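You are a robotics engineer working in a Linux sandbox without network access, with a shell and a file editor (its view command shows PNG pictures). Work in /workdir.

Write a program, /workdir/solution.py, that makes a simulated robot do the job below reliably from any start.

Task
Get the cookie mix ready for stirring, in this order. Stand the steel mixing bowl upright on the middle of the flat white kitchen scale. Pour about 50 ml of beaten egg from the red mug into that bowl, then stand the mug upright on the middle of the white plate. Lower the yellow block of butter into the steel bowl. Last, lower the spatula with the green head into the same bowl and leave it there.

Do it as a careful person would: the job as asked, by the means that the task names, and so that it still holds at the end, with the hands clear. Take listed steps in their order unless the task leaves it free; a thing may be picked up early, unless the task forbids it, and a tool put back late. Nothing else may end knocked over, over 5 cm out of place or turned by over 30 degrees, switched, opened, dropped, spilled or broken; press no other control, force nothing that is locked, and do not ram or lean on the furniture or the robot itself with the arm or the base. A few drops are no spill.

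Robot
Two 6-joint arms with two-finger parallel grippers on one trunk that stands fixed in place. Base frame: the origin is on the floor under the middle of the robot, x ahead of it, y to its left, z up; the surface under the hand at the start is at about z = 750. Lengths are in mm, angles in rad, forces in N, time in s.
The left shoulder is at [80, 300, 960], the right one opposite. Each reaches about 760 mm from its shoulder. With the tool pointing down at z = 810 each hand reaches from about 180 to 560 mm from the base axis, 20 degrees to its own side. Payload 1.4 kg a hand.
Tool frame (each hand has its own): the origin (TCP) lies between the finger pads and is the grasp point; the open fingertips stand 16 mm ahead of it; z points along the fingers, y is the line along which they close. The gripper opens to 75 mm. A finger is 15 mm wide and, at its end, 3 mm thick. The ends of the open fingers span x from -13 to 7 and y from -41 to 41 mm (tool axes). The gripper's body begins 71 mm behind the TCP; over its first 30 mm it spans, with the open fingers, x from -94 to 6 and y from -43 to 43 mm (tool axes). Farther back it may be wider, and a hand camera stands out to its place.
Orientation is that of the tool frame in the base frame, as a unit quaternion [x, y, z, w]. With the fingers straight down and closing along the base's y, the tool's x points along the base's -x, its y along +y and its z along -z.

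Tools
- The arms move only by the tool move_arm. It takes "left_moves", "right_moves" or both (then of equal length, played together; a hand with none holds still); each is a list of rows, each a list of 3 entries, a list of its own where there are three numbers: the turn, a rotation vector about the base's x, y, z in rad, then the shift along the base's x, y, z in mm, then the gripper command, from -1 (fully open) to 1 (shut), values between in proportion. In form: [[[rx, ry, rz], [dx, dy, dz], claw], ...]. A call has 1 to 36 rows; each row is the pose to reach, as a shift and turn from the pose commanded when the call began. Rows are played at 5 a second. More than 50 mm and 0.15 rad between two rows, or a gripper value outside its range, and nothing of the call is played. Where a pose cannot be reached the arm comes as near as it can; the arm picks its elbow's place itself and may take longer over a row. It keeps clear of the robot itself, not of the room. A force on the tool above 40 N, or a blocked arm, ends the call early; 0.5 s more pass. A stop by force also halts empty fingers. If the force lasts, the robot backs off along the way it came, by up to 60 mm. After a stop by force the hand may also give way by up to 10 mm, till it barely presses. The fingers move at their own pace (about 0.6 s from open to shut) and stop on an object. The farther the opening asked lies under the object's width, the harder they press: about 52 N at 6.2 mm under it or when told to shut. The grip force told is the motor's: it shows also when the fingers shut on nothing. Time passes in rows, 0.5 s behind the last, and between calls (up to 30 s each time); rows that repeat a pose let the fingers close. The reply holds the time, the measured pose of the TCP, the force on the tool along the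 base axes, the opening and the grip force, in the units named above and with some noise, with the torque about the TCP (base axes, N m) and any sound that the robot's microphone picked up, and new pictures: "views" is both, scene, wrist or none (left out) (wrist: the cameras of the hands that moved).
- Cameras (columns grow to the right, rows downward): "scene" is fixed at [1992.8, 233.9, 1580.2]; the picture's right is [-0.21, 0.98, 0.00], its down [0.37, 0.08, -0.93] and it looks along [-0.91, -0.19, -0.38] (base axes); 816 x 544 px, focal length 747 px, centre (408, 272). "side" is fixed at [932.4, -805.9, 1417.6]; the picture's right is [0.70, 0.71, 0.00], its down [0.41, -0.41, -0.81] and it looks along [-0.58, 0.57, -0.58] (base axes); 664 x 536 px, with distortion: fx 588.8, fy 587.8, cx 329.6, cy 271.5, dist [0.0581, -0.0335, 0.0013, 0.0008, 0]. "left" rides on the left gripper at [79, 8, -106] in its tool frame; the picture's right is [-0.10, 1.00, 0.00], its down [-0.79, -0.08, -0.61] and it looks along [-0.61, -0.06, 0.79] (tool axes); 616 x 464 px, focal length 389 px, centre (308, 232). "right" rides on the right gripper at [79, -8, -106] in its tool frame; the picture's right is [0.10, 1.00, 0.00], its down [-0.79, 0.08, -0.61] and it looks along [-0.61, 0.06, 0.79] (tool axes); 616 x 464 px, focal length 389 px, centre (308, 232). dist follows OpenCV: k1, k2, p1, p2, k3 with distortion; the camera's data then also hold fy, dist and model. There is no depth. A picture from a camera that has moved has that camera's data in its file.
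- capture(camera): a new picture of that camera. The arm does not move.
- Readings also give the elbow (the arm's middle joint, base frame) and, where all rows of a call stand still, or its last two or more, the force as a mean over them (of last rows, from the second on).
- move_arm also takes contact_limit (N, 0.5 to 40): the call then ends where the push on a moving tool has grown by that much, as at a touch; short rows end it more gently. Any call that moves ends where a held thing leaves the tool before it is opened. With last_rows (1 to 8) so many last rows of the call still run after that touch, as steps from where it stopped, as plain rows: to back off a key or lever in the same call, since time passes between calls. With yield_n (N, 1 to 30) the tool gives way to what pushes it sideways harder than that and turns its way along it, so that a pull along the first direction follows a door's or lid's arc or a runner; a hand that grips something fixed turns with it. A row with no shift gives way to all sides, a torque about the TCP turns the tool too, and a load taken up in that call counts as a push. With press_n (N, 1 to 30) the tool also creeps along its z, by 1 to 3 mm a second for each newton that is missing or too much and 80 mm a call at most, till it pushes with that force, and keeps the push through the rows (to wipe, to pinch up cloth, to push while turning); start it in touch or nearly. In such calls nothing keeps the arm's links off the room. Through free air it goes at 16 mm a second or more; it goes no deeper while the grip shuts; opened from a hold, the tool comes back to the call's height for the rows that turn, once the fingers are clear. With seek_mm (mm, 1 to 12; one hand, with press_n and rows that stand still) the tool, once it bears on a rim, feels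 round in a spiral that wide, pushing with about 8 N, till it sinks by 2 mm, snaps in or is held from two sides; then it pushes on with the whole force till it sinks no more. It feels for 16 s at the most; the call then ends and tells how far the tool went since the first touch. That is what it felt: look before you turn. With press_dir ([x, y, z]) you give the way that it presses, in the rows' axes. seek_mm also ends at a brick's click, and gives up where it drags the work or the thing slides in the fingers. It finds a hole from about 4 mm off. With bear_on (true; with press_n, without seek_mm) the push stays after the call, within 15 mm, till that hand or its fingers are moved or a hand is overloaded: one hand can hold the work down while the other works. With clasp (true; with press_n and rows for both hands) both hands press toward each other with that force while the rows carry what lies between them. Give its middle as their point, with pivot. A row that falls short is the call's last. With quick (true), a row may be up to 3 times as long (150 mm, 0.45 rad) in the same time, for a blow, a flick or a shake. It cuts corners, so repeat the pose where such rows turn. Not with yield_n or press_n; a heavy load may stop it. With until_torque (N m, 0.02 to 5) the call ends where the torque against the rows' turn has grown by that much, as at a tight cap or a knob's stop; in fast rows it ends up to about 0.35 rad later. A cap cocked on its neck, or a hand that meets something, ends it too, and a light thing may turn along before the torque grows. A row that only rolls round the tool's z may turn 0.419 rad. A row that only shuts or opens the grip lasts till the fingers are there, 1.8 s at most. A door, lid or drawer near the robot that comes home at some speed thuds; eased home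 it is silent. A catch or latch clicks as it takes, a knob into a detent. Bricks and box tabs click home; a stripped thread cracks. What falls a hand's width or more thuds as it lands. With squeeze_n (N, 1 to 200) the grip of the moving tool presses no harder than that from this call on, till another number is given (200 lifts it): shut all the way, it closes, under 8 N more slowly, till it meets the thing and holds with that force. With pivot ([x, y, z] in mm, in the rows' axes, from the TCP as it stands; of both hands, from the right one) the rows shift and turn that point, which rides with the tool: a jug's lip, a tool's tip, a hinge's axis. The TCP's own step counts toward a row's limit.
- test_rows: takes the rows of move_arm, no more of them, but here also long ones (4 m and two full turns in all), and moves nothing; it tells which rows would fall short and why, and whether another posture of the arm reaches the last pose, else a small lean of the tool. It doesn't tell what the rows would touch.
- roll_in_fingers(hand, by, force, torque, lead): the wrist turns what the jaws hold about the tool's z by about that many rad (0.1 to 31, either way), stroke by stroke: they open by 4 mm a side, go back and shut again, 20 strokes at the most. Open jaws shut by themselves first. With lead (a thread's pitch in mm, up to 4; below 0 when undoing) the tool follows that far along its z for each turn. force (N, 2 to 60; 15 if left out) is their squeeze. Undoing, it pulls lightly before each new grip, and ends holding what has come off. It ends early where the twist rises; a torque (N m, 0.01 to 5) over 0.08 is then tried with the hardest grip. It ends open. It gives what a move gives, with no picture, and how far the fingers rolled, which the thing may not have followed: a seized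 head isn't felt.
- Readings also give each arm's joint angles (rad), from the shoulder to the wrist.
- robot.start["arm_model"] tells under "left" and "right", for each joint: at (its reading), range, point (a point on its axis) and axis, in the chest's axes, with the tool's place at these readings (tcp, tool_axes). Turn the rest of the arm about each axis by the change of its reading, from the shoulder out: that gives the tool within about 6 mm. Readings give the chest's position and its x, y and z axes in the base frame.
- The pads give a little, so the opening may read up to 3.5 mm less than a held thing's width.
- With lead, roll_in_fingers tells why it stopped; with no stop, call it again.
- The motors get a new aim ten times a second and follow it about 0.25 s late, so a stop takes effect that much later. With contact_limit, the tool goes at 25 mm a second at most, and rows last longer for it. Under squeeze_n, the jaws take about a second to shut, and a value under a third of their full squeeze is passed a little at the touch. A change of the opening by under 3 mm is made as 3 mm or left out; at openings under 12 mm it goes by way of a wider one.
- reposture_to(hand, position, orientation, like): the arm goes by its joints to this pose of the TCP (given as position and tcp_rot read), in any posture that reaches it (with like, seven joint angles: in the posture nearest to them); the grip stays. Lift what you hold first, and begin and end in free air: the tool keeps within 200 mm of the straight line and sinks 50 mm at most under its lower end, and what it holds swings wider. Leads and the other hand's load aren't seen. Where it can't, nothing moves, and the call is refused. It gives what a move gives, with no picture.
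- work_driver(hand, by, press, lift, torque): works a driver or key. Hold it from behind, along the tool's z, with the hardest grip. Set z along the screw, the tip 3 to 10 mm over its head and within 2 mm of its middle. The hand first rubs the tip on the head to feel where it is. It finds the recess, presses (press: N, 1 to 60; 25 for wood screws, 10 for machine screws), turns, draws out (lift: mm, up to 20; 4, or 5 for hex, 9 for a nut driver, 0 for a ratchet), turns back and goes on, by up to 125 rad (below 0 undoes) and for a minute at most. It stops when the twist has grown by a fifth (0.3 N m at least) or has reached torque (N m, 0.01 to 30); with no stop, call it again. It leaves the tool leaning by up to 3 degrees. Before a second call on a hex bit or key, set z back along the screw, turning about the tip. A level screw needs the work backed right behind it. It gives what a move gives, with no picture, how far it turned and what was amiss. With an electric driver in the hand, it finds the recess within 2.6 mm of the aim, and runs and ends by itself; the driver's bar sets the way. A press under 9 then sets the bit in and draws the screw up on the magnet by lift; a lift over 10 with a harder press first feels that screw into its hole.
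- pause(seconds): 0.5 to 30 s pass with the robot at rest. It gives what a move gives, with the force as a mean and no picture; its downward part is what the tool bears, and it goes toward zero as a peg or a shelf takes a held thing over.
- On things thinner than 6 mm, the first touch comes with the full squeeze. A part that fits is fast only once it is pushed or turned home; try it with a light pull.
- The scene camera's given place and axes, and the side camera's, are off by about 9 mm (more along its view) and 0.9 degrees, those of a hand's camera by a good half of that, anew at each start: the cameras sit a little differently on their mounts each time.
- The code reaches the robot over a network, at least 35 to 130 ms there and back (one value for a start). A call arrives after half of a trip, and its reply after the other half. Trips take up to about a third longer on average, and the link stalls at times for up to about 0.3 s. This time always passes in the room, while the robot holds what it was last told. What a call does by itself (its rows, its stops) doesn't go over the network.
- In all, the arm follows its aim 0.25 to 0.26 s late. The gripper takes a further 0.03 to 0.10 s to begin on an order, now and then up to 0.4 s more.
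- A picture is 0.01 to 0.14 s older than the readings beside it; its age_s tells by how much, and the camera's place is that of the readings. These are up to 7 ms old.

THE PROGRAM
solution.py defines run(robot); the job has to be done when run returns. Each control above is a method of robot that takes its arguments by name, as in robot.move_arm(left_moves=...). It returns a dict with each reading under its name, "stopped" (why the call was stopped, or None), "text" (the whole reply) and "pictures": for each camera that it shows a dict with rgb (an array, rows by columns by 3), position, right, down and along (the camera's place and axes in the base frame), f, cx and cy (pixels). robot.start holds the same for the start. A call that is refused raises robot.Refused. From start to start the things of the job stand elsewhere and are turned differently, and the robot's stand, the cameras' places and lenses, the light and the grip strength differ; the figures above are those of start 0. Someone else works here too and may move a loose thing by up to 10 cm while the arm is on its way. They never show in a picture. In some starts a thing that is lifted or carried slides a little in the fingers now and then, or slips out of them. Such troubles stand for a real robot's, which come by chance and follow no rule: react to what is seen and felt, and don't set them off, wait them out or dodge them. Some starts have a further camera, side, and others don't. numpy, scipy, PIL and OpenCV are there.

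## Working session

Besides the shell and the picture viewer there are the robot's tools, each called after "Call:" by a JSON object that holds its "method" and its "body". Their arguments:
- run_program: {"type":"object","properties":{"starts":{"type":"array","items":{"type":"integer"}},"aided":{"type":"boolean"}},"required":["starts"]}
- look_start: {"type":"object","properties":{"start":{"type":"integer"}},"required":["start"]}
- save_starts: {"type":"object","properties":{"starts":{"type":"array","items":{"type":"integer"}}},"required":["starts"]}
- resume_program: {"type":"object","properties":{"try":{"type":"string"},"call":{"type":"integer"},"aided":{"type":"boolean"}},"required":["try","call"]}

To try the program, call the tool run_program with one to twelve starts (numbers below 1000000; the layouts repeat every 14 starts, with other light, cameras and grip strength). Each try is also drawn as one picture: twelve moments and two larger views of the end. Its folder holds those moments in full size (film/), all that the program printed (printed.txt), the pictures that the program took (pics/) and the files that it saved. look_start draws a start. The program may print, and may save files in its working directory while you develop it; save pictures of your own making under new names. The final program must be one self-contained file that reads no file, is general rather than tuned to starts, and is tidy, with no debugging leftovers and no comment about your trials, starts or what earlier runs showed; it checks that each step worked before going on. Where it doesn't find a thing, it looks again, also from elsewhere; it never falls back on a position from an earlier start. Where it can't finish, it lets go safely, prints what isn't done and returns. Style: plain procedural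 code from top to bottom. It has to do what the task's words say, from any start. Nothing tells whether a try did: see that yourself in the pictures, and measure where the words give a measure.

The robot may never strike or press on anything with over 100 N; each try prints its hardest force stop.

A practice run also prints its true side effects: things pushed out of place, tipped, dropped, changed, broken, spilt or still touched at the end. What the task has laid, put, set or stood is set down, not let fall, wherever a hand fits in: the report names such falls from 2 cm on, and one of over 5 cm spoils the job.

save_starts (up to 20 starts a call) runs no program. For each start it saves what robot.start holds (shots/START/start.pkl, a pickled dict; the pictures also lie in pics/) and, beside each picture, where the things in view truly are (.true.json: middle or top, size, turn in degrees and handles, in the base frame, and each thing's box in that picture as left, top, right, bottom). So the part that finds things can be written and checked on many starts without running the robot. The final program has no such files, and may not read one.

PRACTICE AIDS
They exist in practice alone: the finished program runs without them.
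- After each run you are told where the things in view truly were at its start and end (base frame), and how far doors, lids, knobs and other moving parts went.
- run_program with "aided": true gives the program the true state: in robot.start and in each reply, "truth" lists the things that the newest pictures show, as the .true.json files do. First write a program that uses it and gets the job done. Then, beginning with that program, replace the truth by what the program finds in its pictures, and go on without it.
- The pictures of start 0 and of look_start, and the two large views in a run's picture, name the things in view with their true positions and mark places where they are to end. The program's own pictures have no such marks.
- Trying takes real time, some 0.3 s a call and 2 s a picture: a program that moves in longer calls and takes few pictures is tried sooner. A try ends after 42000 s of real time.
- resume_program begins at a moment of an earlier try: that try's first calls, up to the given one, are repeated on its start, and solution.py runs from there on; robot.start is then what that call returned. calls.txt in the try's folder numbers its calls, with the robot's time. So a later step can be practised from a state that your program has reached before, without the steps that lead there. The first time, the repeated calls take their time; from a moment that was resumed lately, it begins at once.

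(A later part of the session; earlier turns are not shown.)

Call:
{"method": "run_program", "body": {"starts": [31024,31025,31026,31027,31029], "aided": false}}

```text
start 31024: the program ran to its end; ended at 475 s after 306 calls; force stops 0; side effects: none; picture: runs/069_start31024/film.png
truly, at the start (base frame, mm): steel mixing bowl middle [570.0, 150.0, 801.0], turned -90.0 degrees; kitchen scale pan top [398.0, 0.0, 768.0], turned -90.0 degrees; mug middle [392.0, -173.0, 797.0], turned -120.0 degrees; side plate middle [351.0, -496.0, 761.0], turned 72.0 degrees; butter middle [256.0, 198.0, 768.0], turned 22.0 degrees; silicone spatula middle [339.0, 364.0, 756.0], turned 8.0 degrees; lid middle [570.0, 370.0, 853.0], turned -80.0 degrees; choc spread jar middle [570.0, 370.0, 805.0], turned -80.0 degrees; kitchen scale tare button middle [294.0, -55.0, 769.0], slid to -0.0 (shut 0.0, open 2.0); kitchen scale middle [380.0, 0.0, 759.0], turned -90.0 degrees; checked tea towel middle [679.0, -207.0, 752.0], its own corners [[620.0, -395.0, 751.0], [619.0, -394.0, 753.0], [874.0, -235.0, 753.0], [875.0, -236.0, 751.0]], 51% lying open; teaspoon middle [350.0, 650.0, 757.0], turned -90.0 degrees; wooden spoon middle [680.0, -475.0, 758.0], turned 2.0 degrees; salt drum lid middle [814.0, 255.0, 928.0], turned -65.0 degrees; salt drum middle [814.0, 255.0, 840.0], turned -65.0 degrees
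truly, at the end (base frame, mm): steel mixing bowl middle [393.0, -4.0, 819.0], turned -98.0 degrees; kitchen scale pan top [398.0, 0.0, 768.0], turned -90.0 degrees; mug middle [336.0, -493.0, 802.0], turned 162.0 degrees; side plate middle [351.0, -496.0, 761.0], turned 72.0 degrees; butter middle [423.0, 20.0, 819.0], turned -38.0 degrees; silicone spatula middle [322.0, 5.0, 859.0], turned -41.0 degrees; lid middle [570.0, 370.0, 853.0], turned -80.0 degrees; teaspoon middle [350.0, 650.0, 757.0], turned -90.0 degrees; choc spread jar middle [570.0, 370.0, 805.0], turned -80.0 degrees; kitchen scale tare button middle [294.0, -55.0, 769.0], slid to -0.0 (shut 0.0, open 2.0); wooden spoon middle [680.0, -475.0, 758.0], turned 2.0 degrees; dial middle [550.0, 745.0, 798.0], turned to 0.0 degrees (shut 0.0, open 355.0)
truly, parts that move: kitchen scale tare button slides from 0 (shut) to 2 (open) mm: -0 at the start, -0 to -0 on the way, -0 at the end; dial turns from 0 (shut) to 355 (open) degrees: 0 at the start, 0 to 0 on the way, 0 at the end
All steps are done, with 49 g of egg in the bowl.

start 31025: the program ran to its end; ended at 365 s after 255 calls; force stops 0; side effects: none; picture: runs/069_start31025/film.png
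truly, at the start (base frame, mm): steel mixing bowl middle [620.0, 200.0, 801.0], turned -90.0 degrees; kitchen scale pan top [448.0, 50.0, 768.0], turned -90.0 degrees; mug middle [331.0, -185.0, 797.0], turned -160.0 degrees; side plate middle [383.0, -399.0, 761.0], turned -124.0 degrees; butter middle [313.0, 194.0, 768.0], turned 4.0 degrees; silicone spatula middle [404.0, 422.0, 756.0], turned 8.0 degrees; lid middle [620.0, 420.0, 853.0], turned -80.0 degrees; choc spread jar middle [620.0, 420.0, 805.0], turned -80.0 degrees; kitchen scale middle [430.0, 50.0, 759.0], turned -90.0 degrees; kitchen scale tare button middle [344.0, -5.0, 769.0], slid to -0.0 (shut 0.0, open 2.0); checked tea towel middle [729.0, -157.0, 752.0], its own corners [[670.0, -345.0, 751.0], [669.0, -344.0, 753.0], [924.0, -185.0, 753.0], [925.0, -186.0, 751.0]], 51% lying open; wooden spoon middle [730.0, -425.0, 758.0], turned 2.0 degrees; teaspoon middle [400.0, 700.0, 757.0], turned -90.0 degrees
truly, at the end (base frame, mm): steel mixing bowl middle [446.0, 45.0, 819.0], turned -107.0 degrees; kitchen scale pan top [448.0, 50.0, 768.0], turned -90.0 degrees; mug middle [369.0, -391.0, 802.0], turned 151.0 degrees; side plate middle [383.0, -399.0, 761.0], turned -124.0 degrees; butter middle [417.0, 24.0, 819.0], turned -41.0 degrees; silicone spatula middle [415.0, 110.0, 855.0], turned -28.0 degrees; lid middle [620.0, 420.0, 853.0], turned -80.0 degrees; teaspoon middle [400.0, 700.0, 757.0], turned -90.0 degrees; choc spread jar middle [620.0, 420.0, 805.0], turned -80.0 degrees; kitchen scale middle [430.0, 50.0, 759.0], turned -90.0 degrees
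truly, parts that move: kitchen scale tare button slides from 0 (shut) to 2 (open) mm: -0 at the start, -0 to -0 on the way, -0 at the end; dial turns from 0 (shut) to 355 (open) degrees: 0 at the start, 0 to 0 on the way, 0 at the end
All steps are done, with 53 g of egg in the bowl.

start 31026: the program ran to its end; ended at 322 s after 226 calls; force stops 0; side effects: none; picture: runs/069_start31026/film.png
truly, at the start (base frame, mm): steel mixing bowl middle [570.0, 150.0, 801.0], turned -90.0 degrees; kitchen scale pan top [398.0, 0.0, 768.0], turned -90.0 degrees; mug middle [358.0, -193.0, 797.0], turned 29.0 degrees; side plate middle [320.0, -472.0, 761.0], turned 112.0 degrees; butter middle [262.0, 153.0, 768.0], turned 130.0 degrees; silicone spatula middle [307.0, 408.0, 756.0], turned 39.0 degrees; lid middle [570.0, 370.0, 853.0], turned -80.0 degrees; choc spread jar middle [570.0, 370.0, 805.0], turned -80.0 degrees; kitchen scale tare button middle [294.0, -55.0, 769.0], slid to -0.0 (shut 0.0, open 2.0); kitchen scale middle [380.0, 0.0, 759.0], turned -90.0 degrees; checked tea towel middle [679.0, -207.0, 752.0], its own corners [[620.0, -395.0, 751.0], [619.0, -394.0, 753.0], [874.0, -235.0, 753.0], [875.0, -236.0, 751.0]], 51% lying open; teaspoon middle [350.0, 650.0, 757.0], turned -90.0 degrees; wooden spoon middle [680.0, -475.0, 758.0], turned 2.0 degrees; salt drum lid middle [814.0, 255.0, 928.0], turned -65.0 degrees; salt drum middle [814.0, 255.0, 840.0], turned -65.0 degrees
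truly, at the end (base frame, mm): steel mixing bowl middle [397.0, -4.0, 819.0], turned -107.0 degrees; kitchen scale pan top [398.0, 0.0, 768.0], turned -90.0 degrees; mug middle [335.0, -486.0, 802.0], turned -45.0 degrees; side plate middle [320.0, -472.0, 761.0], turned 113.0 degrees; butter middle [429.0, 27.0, 819.0], turned 140.0 degrees; silicone spatula middle [330.0, 18.0, 858.0], turned -50.0 degrees; lid middle [570.0, 370.0, 853.0], turned -80.0 degrees; teaspoon middle [350.0, 650.0, 757.0], turned -90.0 degrees; choc spread jar middle [570.0, 370.0, 805.0], turned -80.0 degrees; kitchen scale tare button middle [294.0, -55.0, 769.0], slid to -0.0 (shut 0.0, open 2.0)
truly, parts that move: kitchen scale tare button slides from 0 (shut) to 2 (open) mm: -0 at the start, -0 to -0 on the way, -0 at the end; dial turns from 0 (shut) to 355 (open) degrees: 0 at the start, 0 to 0 on the way, 0 at the end
All steps are done, with 51 g of egg in the bowl.

start 31027: the program ran to its end; ended at 317 s after 234 calls; force stops 0; side effects: none; picture: runs/069_start31027/film.png
truly, at the start (base frame, mm): steel mixing bowl middle [570.0, 200.0, 801.0], turned -90.0 degrees; kitchen scale pan top [398.0, 50.0, 768.0], turned -90.0 degrees; mug middle [307.0, -137.0, 797.0], turned 151.0 degrees; side plate middle [348.0, -410.0, 761.0], turned 67.0 degrees; butter middle [326.0, 248.0, 768.0], turned -7.0 degrees; silicone spatula middle [337.0, 429.0, 756.0], turned -51.0 degrees; lid middle [570.0, 420.0, 853.0], turned -80.0 degrees; choc spread jar middle [570.0, 420.0, 805.0], turned -80.0 degrees; kitchen scale middle [380.0, 50.0, 759.0], turned -90.0 degrees; kitchen scale tare button middle [294.0, -5.0, 769.0], slid to -0.0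 (shut 0.0, open 2.0); checked tea towel middle [679.0, -157.0, 752.0], its own corners [[620.0, -345.0, 751.0], [619.0, -344.0, 753.0], [874.0, -185.0, 753.0], [875.0, -186.0, 751.0]], 51% lying open; wooden spoon middle [680.0, -425.0, 758.0], turned 2.0 degrees; teaspoon middle [350.0, 700.0, 757.0], turned -90.0 degrees; salt drum lid middle [814.0, 305.0, 928.0], turned -65.0 degrees; salt drum middle [814.0, 305.0, 840.0], turned -65.0 degrees
truly, at the end (base frame, mm): steel mixing bowl middle [397.0, 45.0, 819.0], turned -110.0 degrees; kitchen scale pan top [398.0, 50.0, 768.0], turned -90.0 degrees; mug middle [335.0, -400.0, 802.0], turned 150.0 degrees; side plate middle [348.0, -410.0, 761.0], turned 67.0 degrees; butter middle [368.0, 25.0, 819.0], turned -41.0 degrees; silicone spatula middle [380.0, 111.0, 854.0], turned -39.0 degrees; lid middle [570.0, 420.0, 853.0], turned -80.0 degrees; choc spread jar middle [570.0, 420.0, 805.0], turned -80.0 degrees; teaspoon middle [350.0, 700.0, 757.0], turned -90.0 degrees; kitchen scale middle [380.0, 50.0, 759.0], turned -90.0 degrees
truly, parts that move: kitchen scale tare button slides from 0 (shut) to 2 (open) mm: -0 at the start, -0 to -0 on the way, -0 at the end
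All steps are done, with 52 g of egg in the bowl.

start 31029: the program ran to its end; ended at 307 s after 224 calls; force stops 0; side effects: none; picture: runs/069_start31029/film.png
truly, at the start (base frame, mm): steel mixing bowl middle [570.0, 250.0, 801.0], turned -90.0 degrees; kitchen scale pan top [398.0, 100.0, 768.0], turned -90.0 degrees; mug middle [332.0, -65.0, 797.0], turned -150.0 degrees; side plate middle [330.0, -397.0, 761.0], turned -142.0 degrees; butter middle [316.0, 302.0, 768.0], turned 106.0 degrees; silicone spatula middle [345.0, 439.0, 756.0], turned -7.0 degrees; kitchen scale middle [380.0, 100.0, 759.0], turned -90.0 degrees; lid middle [570.0, 470.0, 853.0], turned -80.0 degrees; choc spread jar middle [570.0, 470.0, 805.0], turned -80.0 degrees; kitchen scale tare button middle [294.0, 45.0, 769.0], slid to -0.0 (shut 0.0, open 2.0); wooden spoon middle [680.0, -375.0, 758.0], turned 2.0 degrees; checked tea towel middle [679.0, -107.0, 752.0], its own corners [[620.0, -295.0, 751.0], [619.0, -294.0, 753.0], [874.0, -135.0, 753.0], [875.0, -136.0, 751.0]], 51% lying open; salt drum lid middle [814.0, 355.0, 928.0], turned -65.0 degrees; salt drum middle [814.0, 355.0, 840.0], turned -65.0 degrees; baking tray middle [700.0, -565.0, 759.0], turned 0.0 degrees; teaspoon middle [350.0, 750.0, 757.0], turned -90.0 degrees
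truly, at the end (base frame, mm): steel mixing bowl middle [397.0, 94.0, 819.0], turned -109.0 degrees; kitchen scale pan top [398.0, 100.0, 768.0], turned -90.0 degrees; mug middle [317.0, -389.0, 802.0], turned 161.0 degrees; side plate middle [330.0, -397.0, 761.0], turned -142.0 degrees; butter middle [369.0, 75.0, 820.0], turned 140.0 degrees; silicone spatula middle [376.0, 161.0, 853.0], turned -37.0 degrees; lid middle [570.0, 470.0, 853.0], turned -80.0 degrees; choc spread jar middle [570.0, 470.0, 805.0], turned -80.0 degrees; teaspoon middle [350.0, 750.0, 757.0], turned -90.0 degrees; kitchen scale middle [380.0, 100.0, 759.0], turned -90.0 degrees; kitchen scale tare button middle [294.0, 45.0, 769.0], slid to -0.0 (shut 0.0, open 2.0); wooden spoon middle [680.0, -375.0, 758.0], turned 2.0 degrees
truly, parts that move: kitchen scale tare button slides from 0 (shut) to 2 (open) mm: -0 at the start, -0 to -0 on the way, -0 at the end
All steps are done, with 54 g of egg in the bowl.
```

```bash
cd /workdir && cmp solution.py tmp/final_v4.py && python3 - <<'EOF'
import cv2,glob,numpy as np
t=[]
for d in sorted(glob.glob('runs/06[89]_start*')):
    im=cv2.imread(d+'/film.png')[600:1000,20:620]; im=cv2.resize(im,(420,280),interpolation=cv2.INTER_AREA)
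    cv2.putText(im,d[-5:],(4,18),0,0.6,(0,255,255),2); t.append(im)
    # one letter per picture: which hand camera, to show repeated steps
    L=[l.split() for l in open(d+'/calls.txt')]
    p=[float(l[1]) for l in L if l[3]=='pause']
    print(d[-5:],'first weighing',p[0],'last weighing',p[-1],'after',round(float(L[-1][1])-p[-1]),'gaps',[(a,b) for a,b in zip(p,p[1:]) if b-a>12])
t+=[0*t[0]]*2
cv2.imwrite('tmp/ends.png',np.vstack([np.hstack(t[i:i+4]) for i in (0,4,8)]))
cv2.imwrite('tmp/long.png',np.vstack([cv2.imread(f'runs/{n}/film.png')[:600] for n in ('069_start31024','068_start31020')]))
EOF
```

```text
31020 first weighing 158.1 last weighing 243.2 after 134 gaps [(162.7, 178.0)]
31022 first weighing 112.9 last weighing 191.6 after 115 gaps []
31023 first weighing 114.8 last weighing 200.4 after 141 gaps [(119.4, 137.3)]
31030 first weighing 118.8 last weighing 198.2 after 122 gaps [(123.5, 138.4)]
31032 first weighing 152.4 last weighing 238.6 after 127 gaps [(157.0, 175.0)]
31024 first weighing 187.1 last weighing 311.4 after 163 gaps [(192.0, 226.0), (231.0, 246.4)]
31025 first weighing 154.6 last weighing 243.6 after 122 gaps [(159.2, 176.8)]
31026 first weighing 108.2 last weighing 191.6 after 130 gaps [(112.9, 127.7)]
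31027 first weighing 108.5 last weighing 200.8 after 116 gaps [(112.9, 132.3)]
31029 first weighing 108.3 last weighing 191.3 after 116 gaps [(112.7, 128.0)]
```

View /workdir/tmp/ends.png

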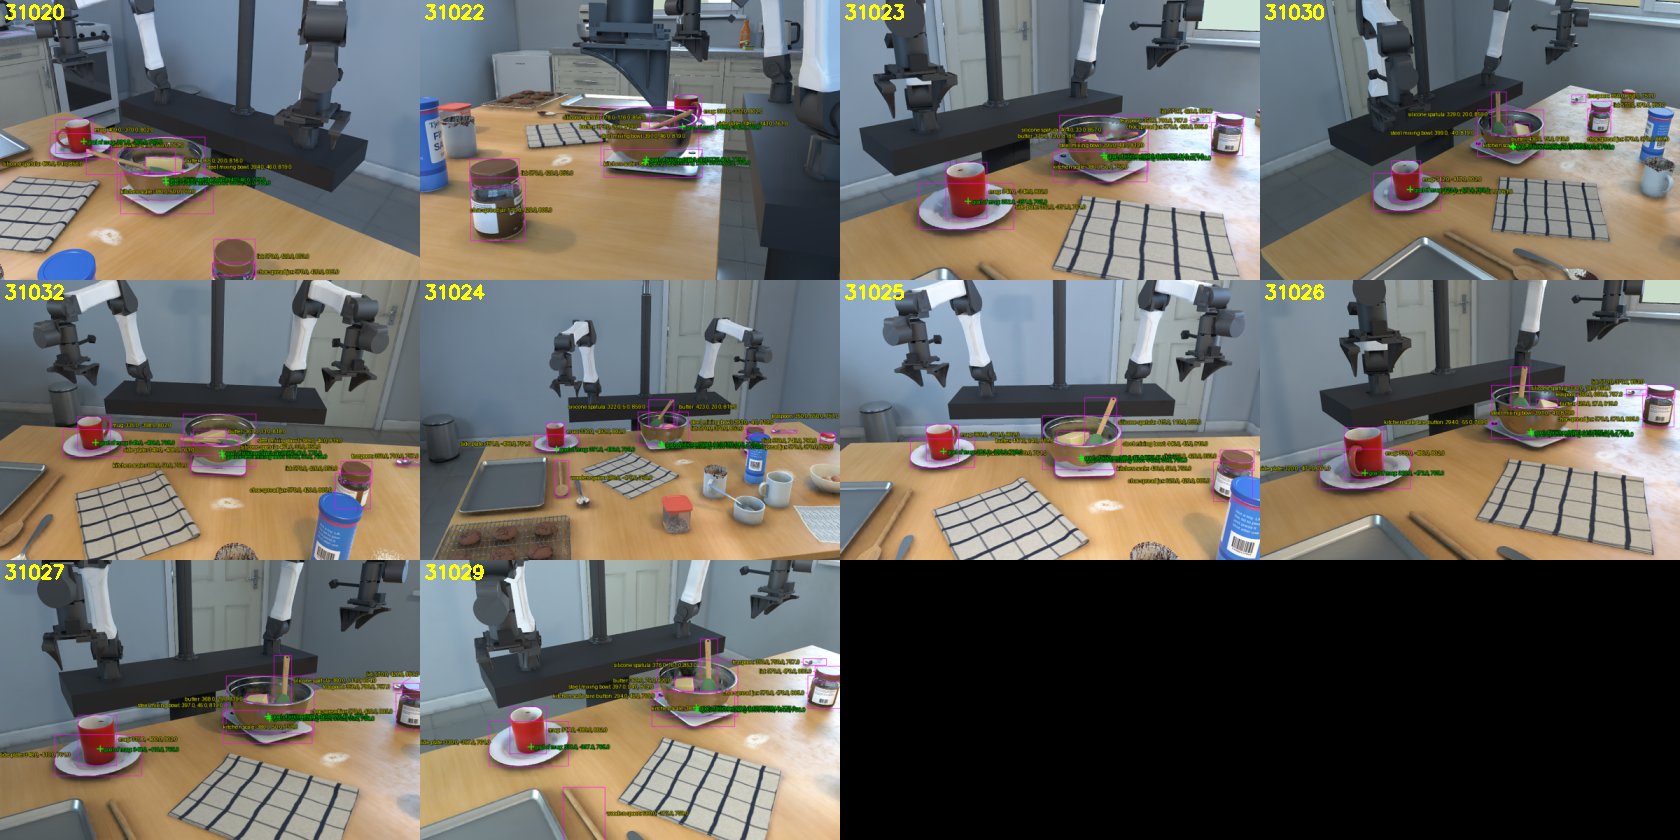

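View /workdir/tmp/long.png

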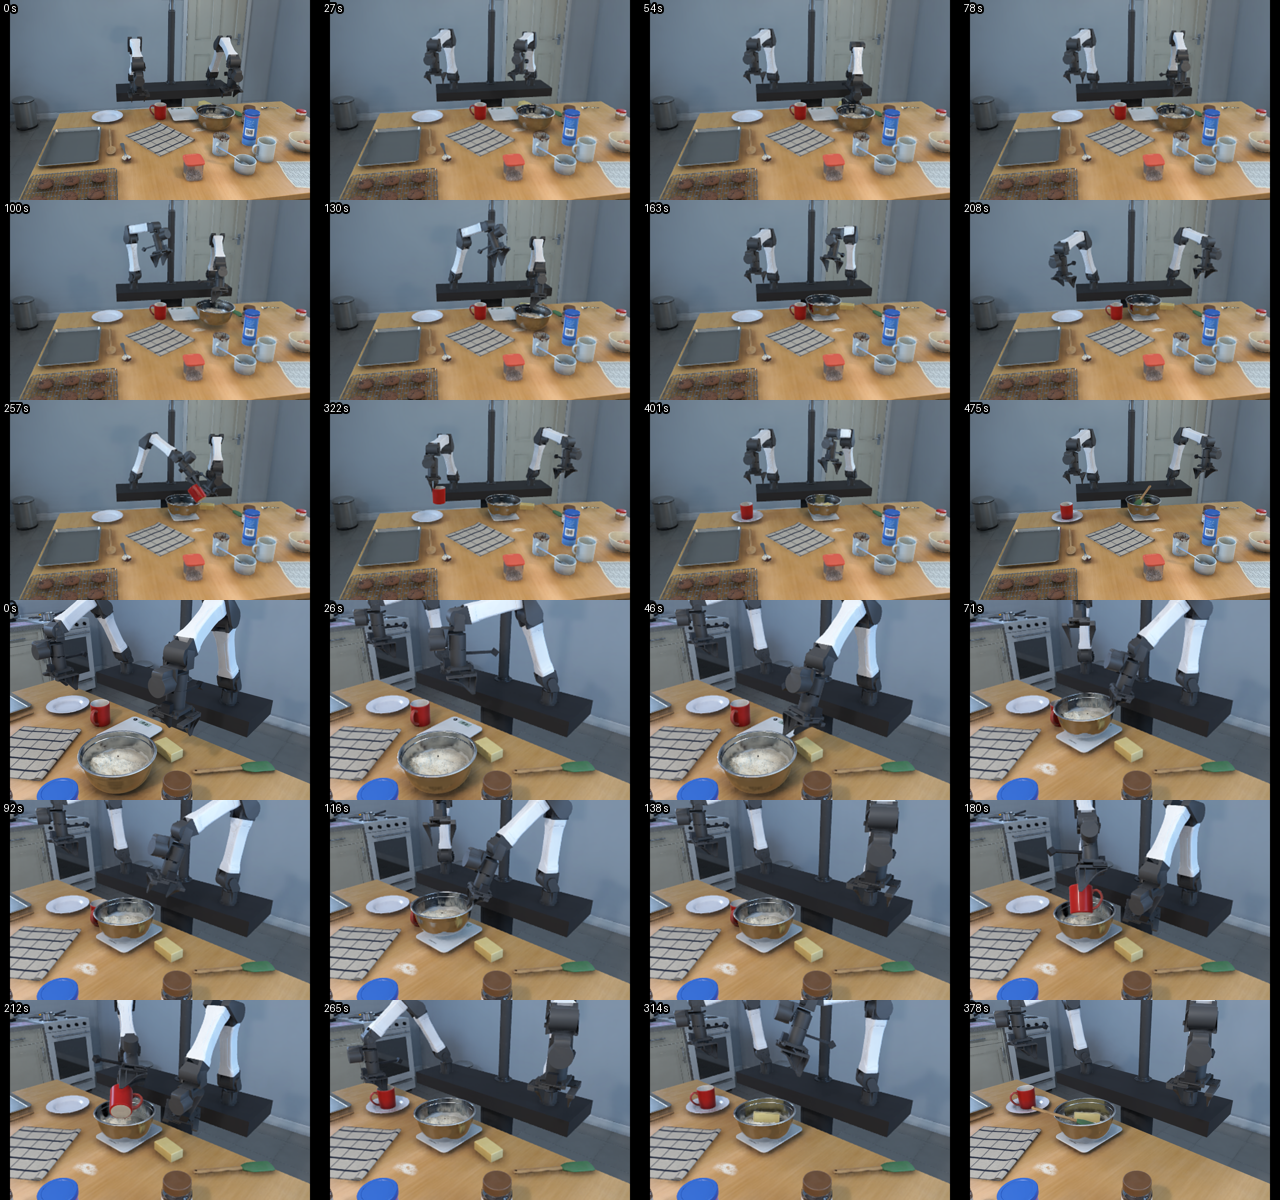

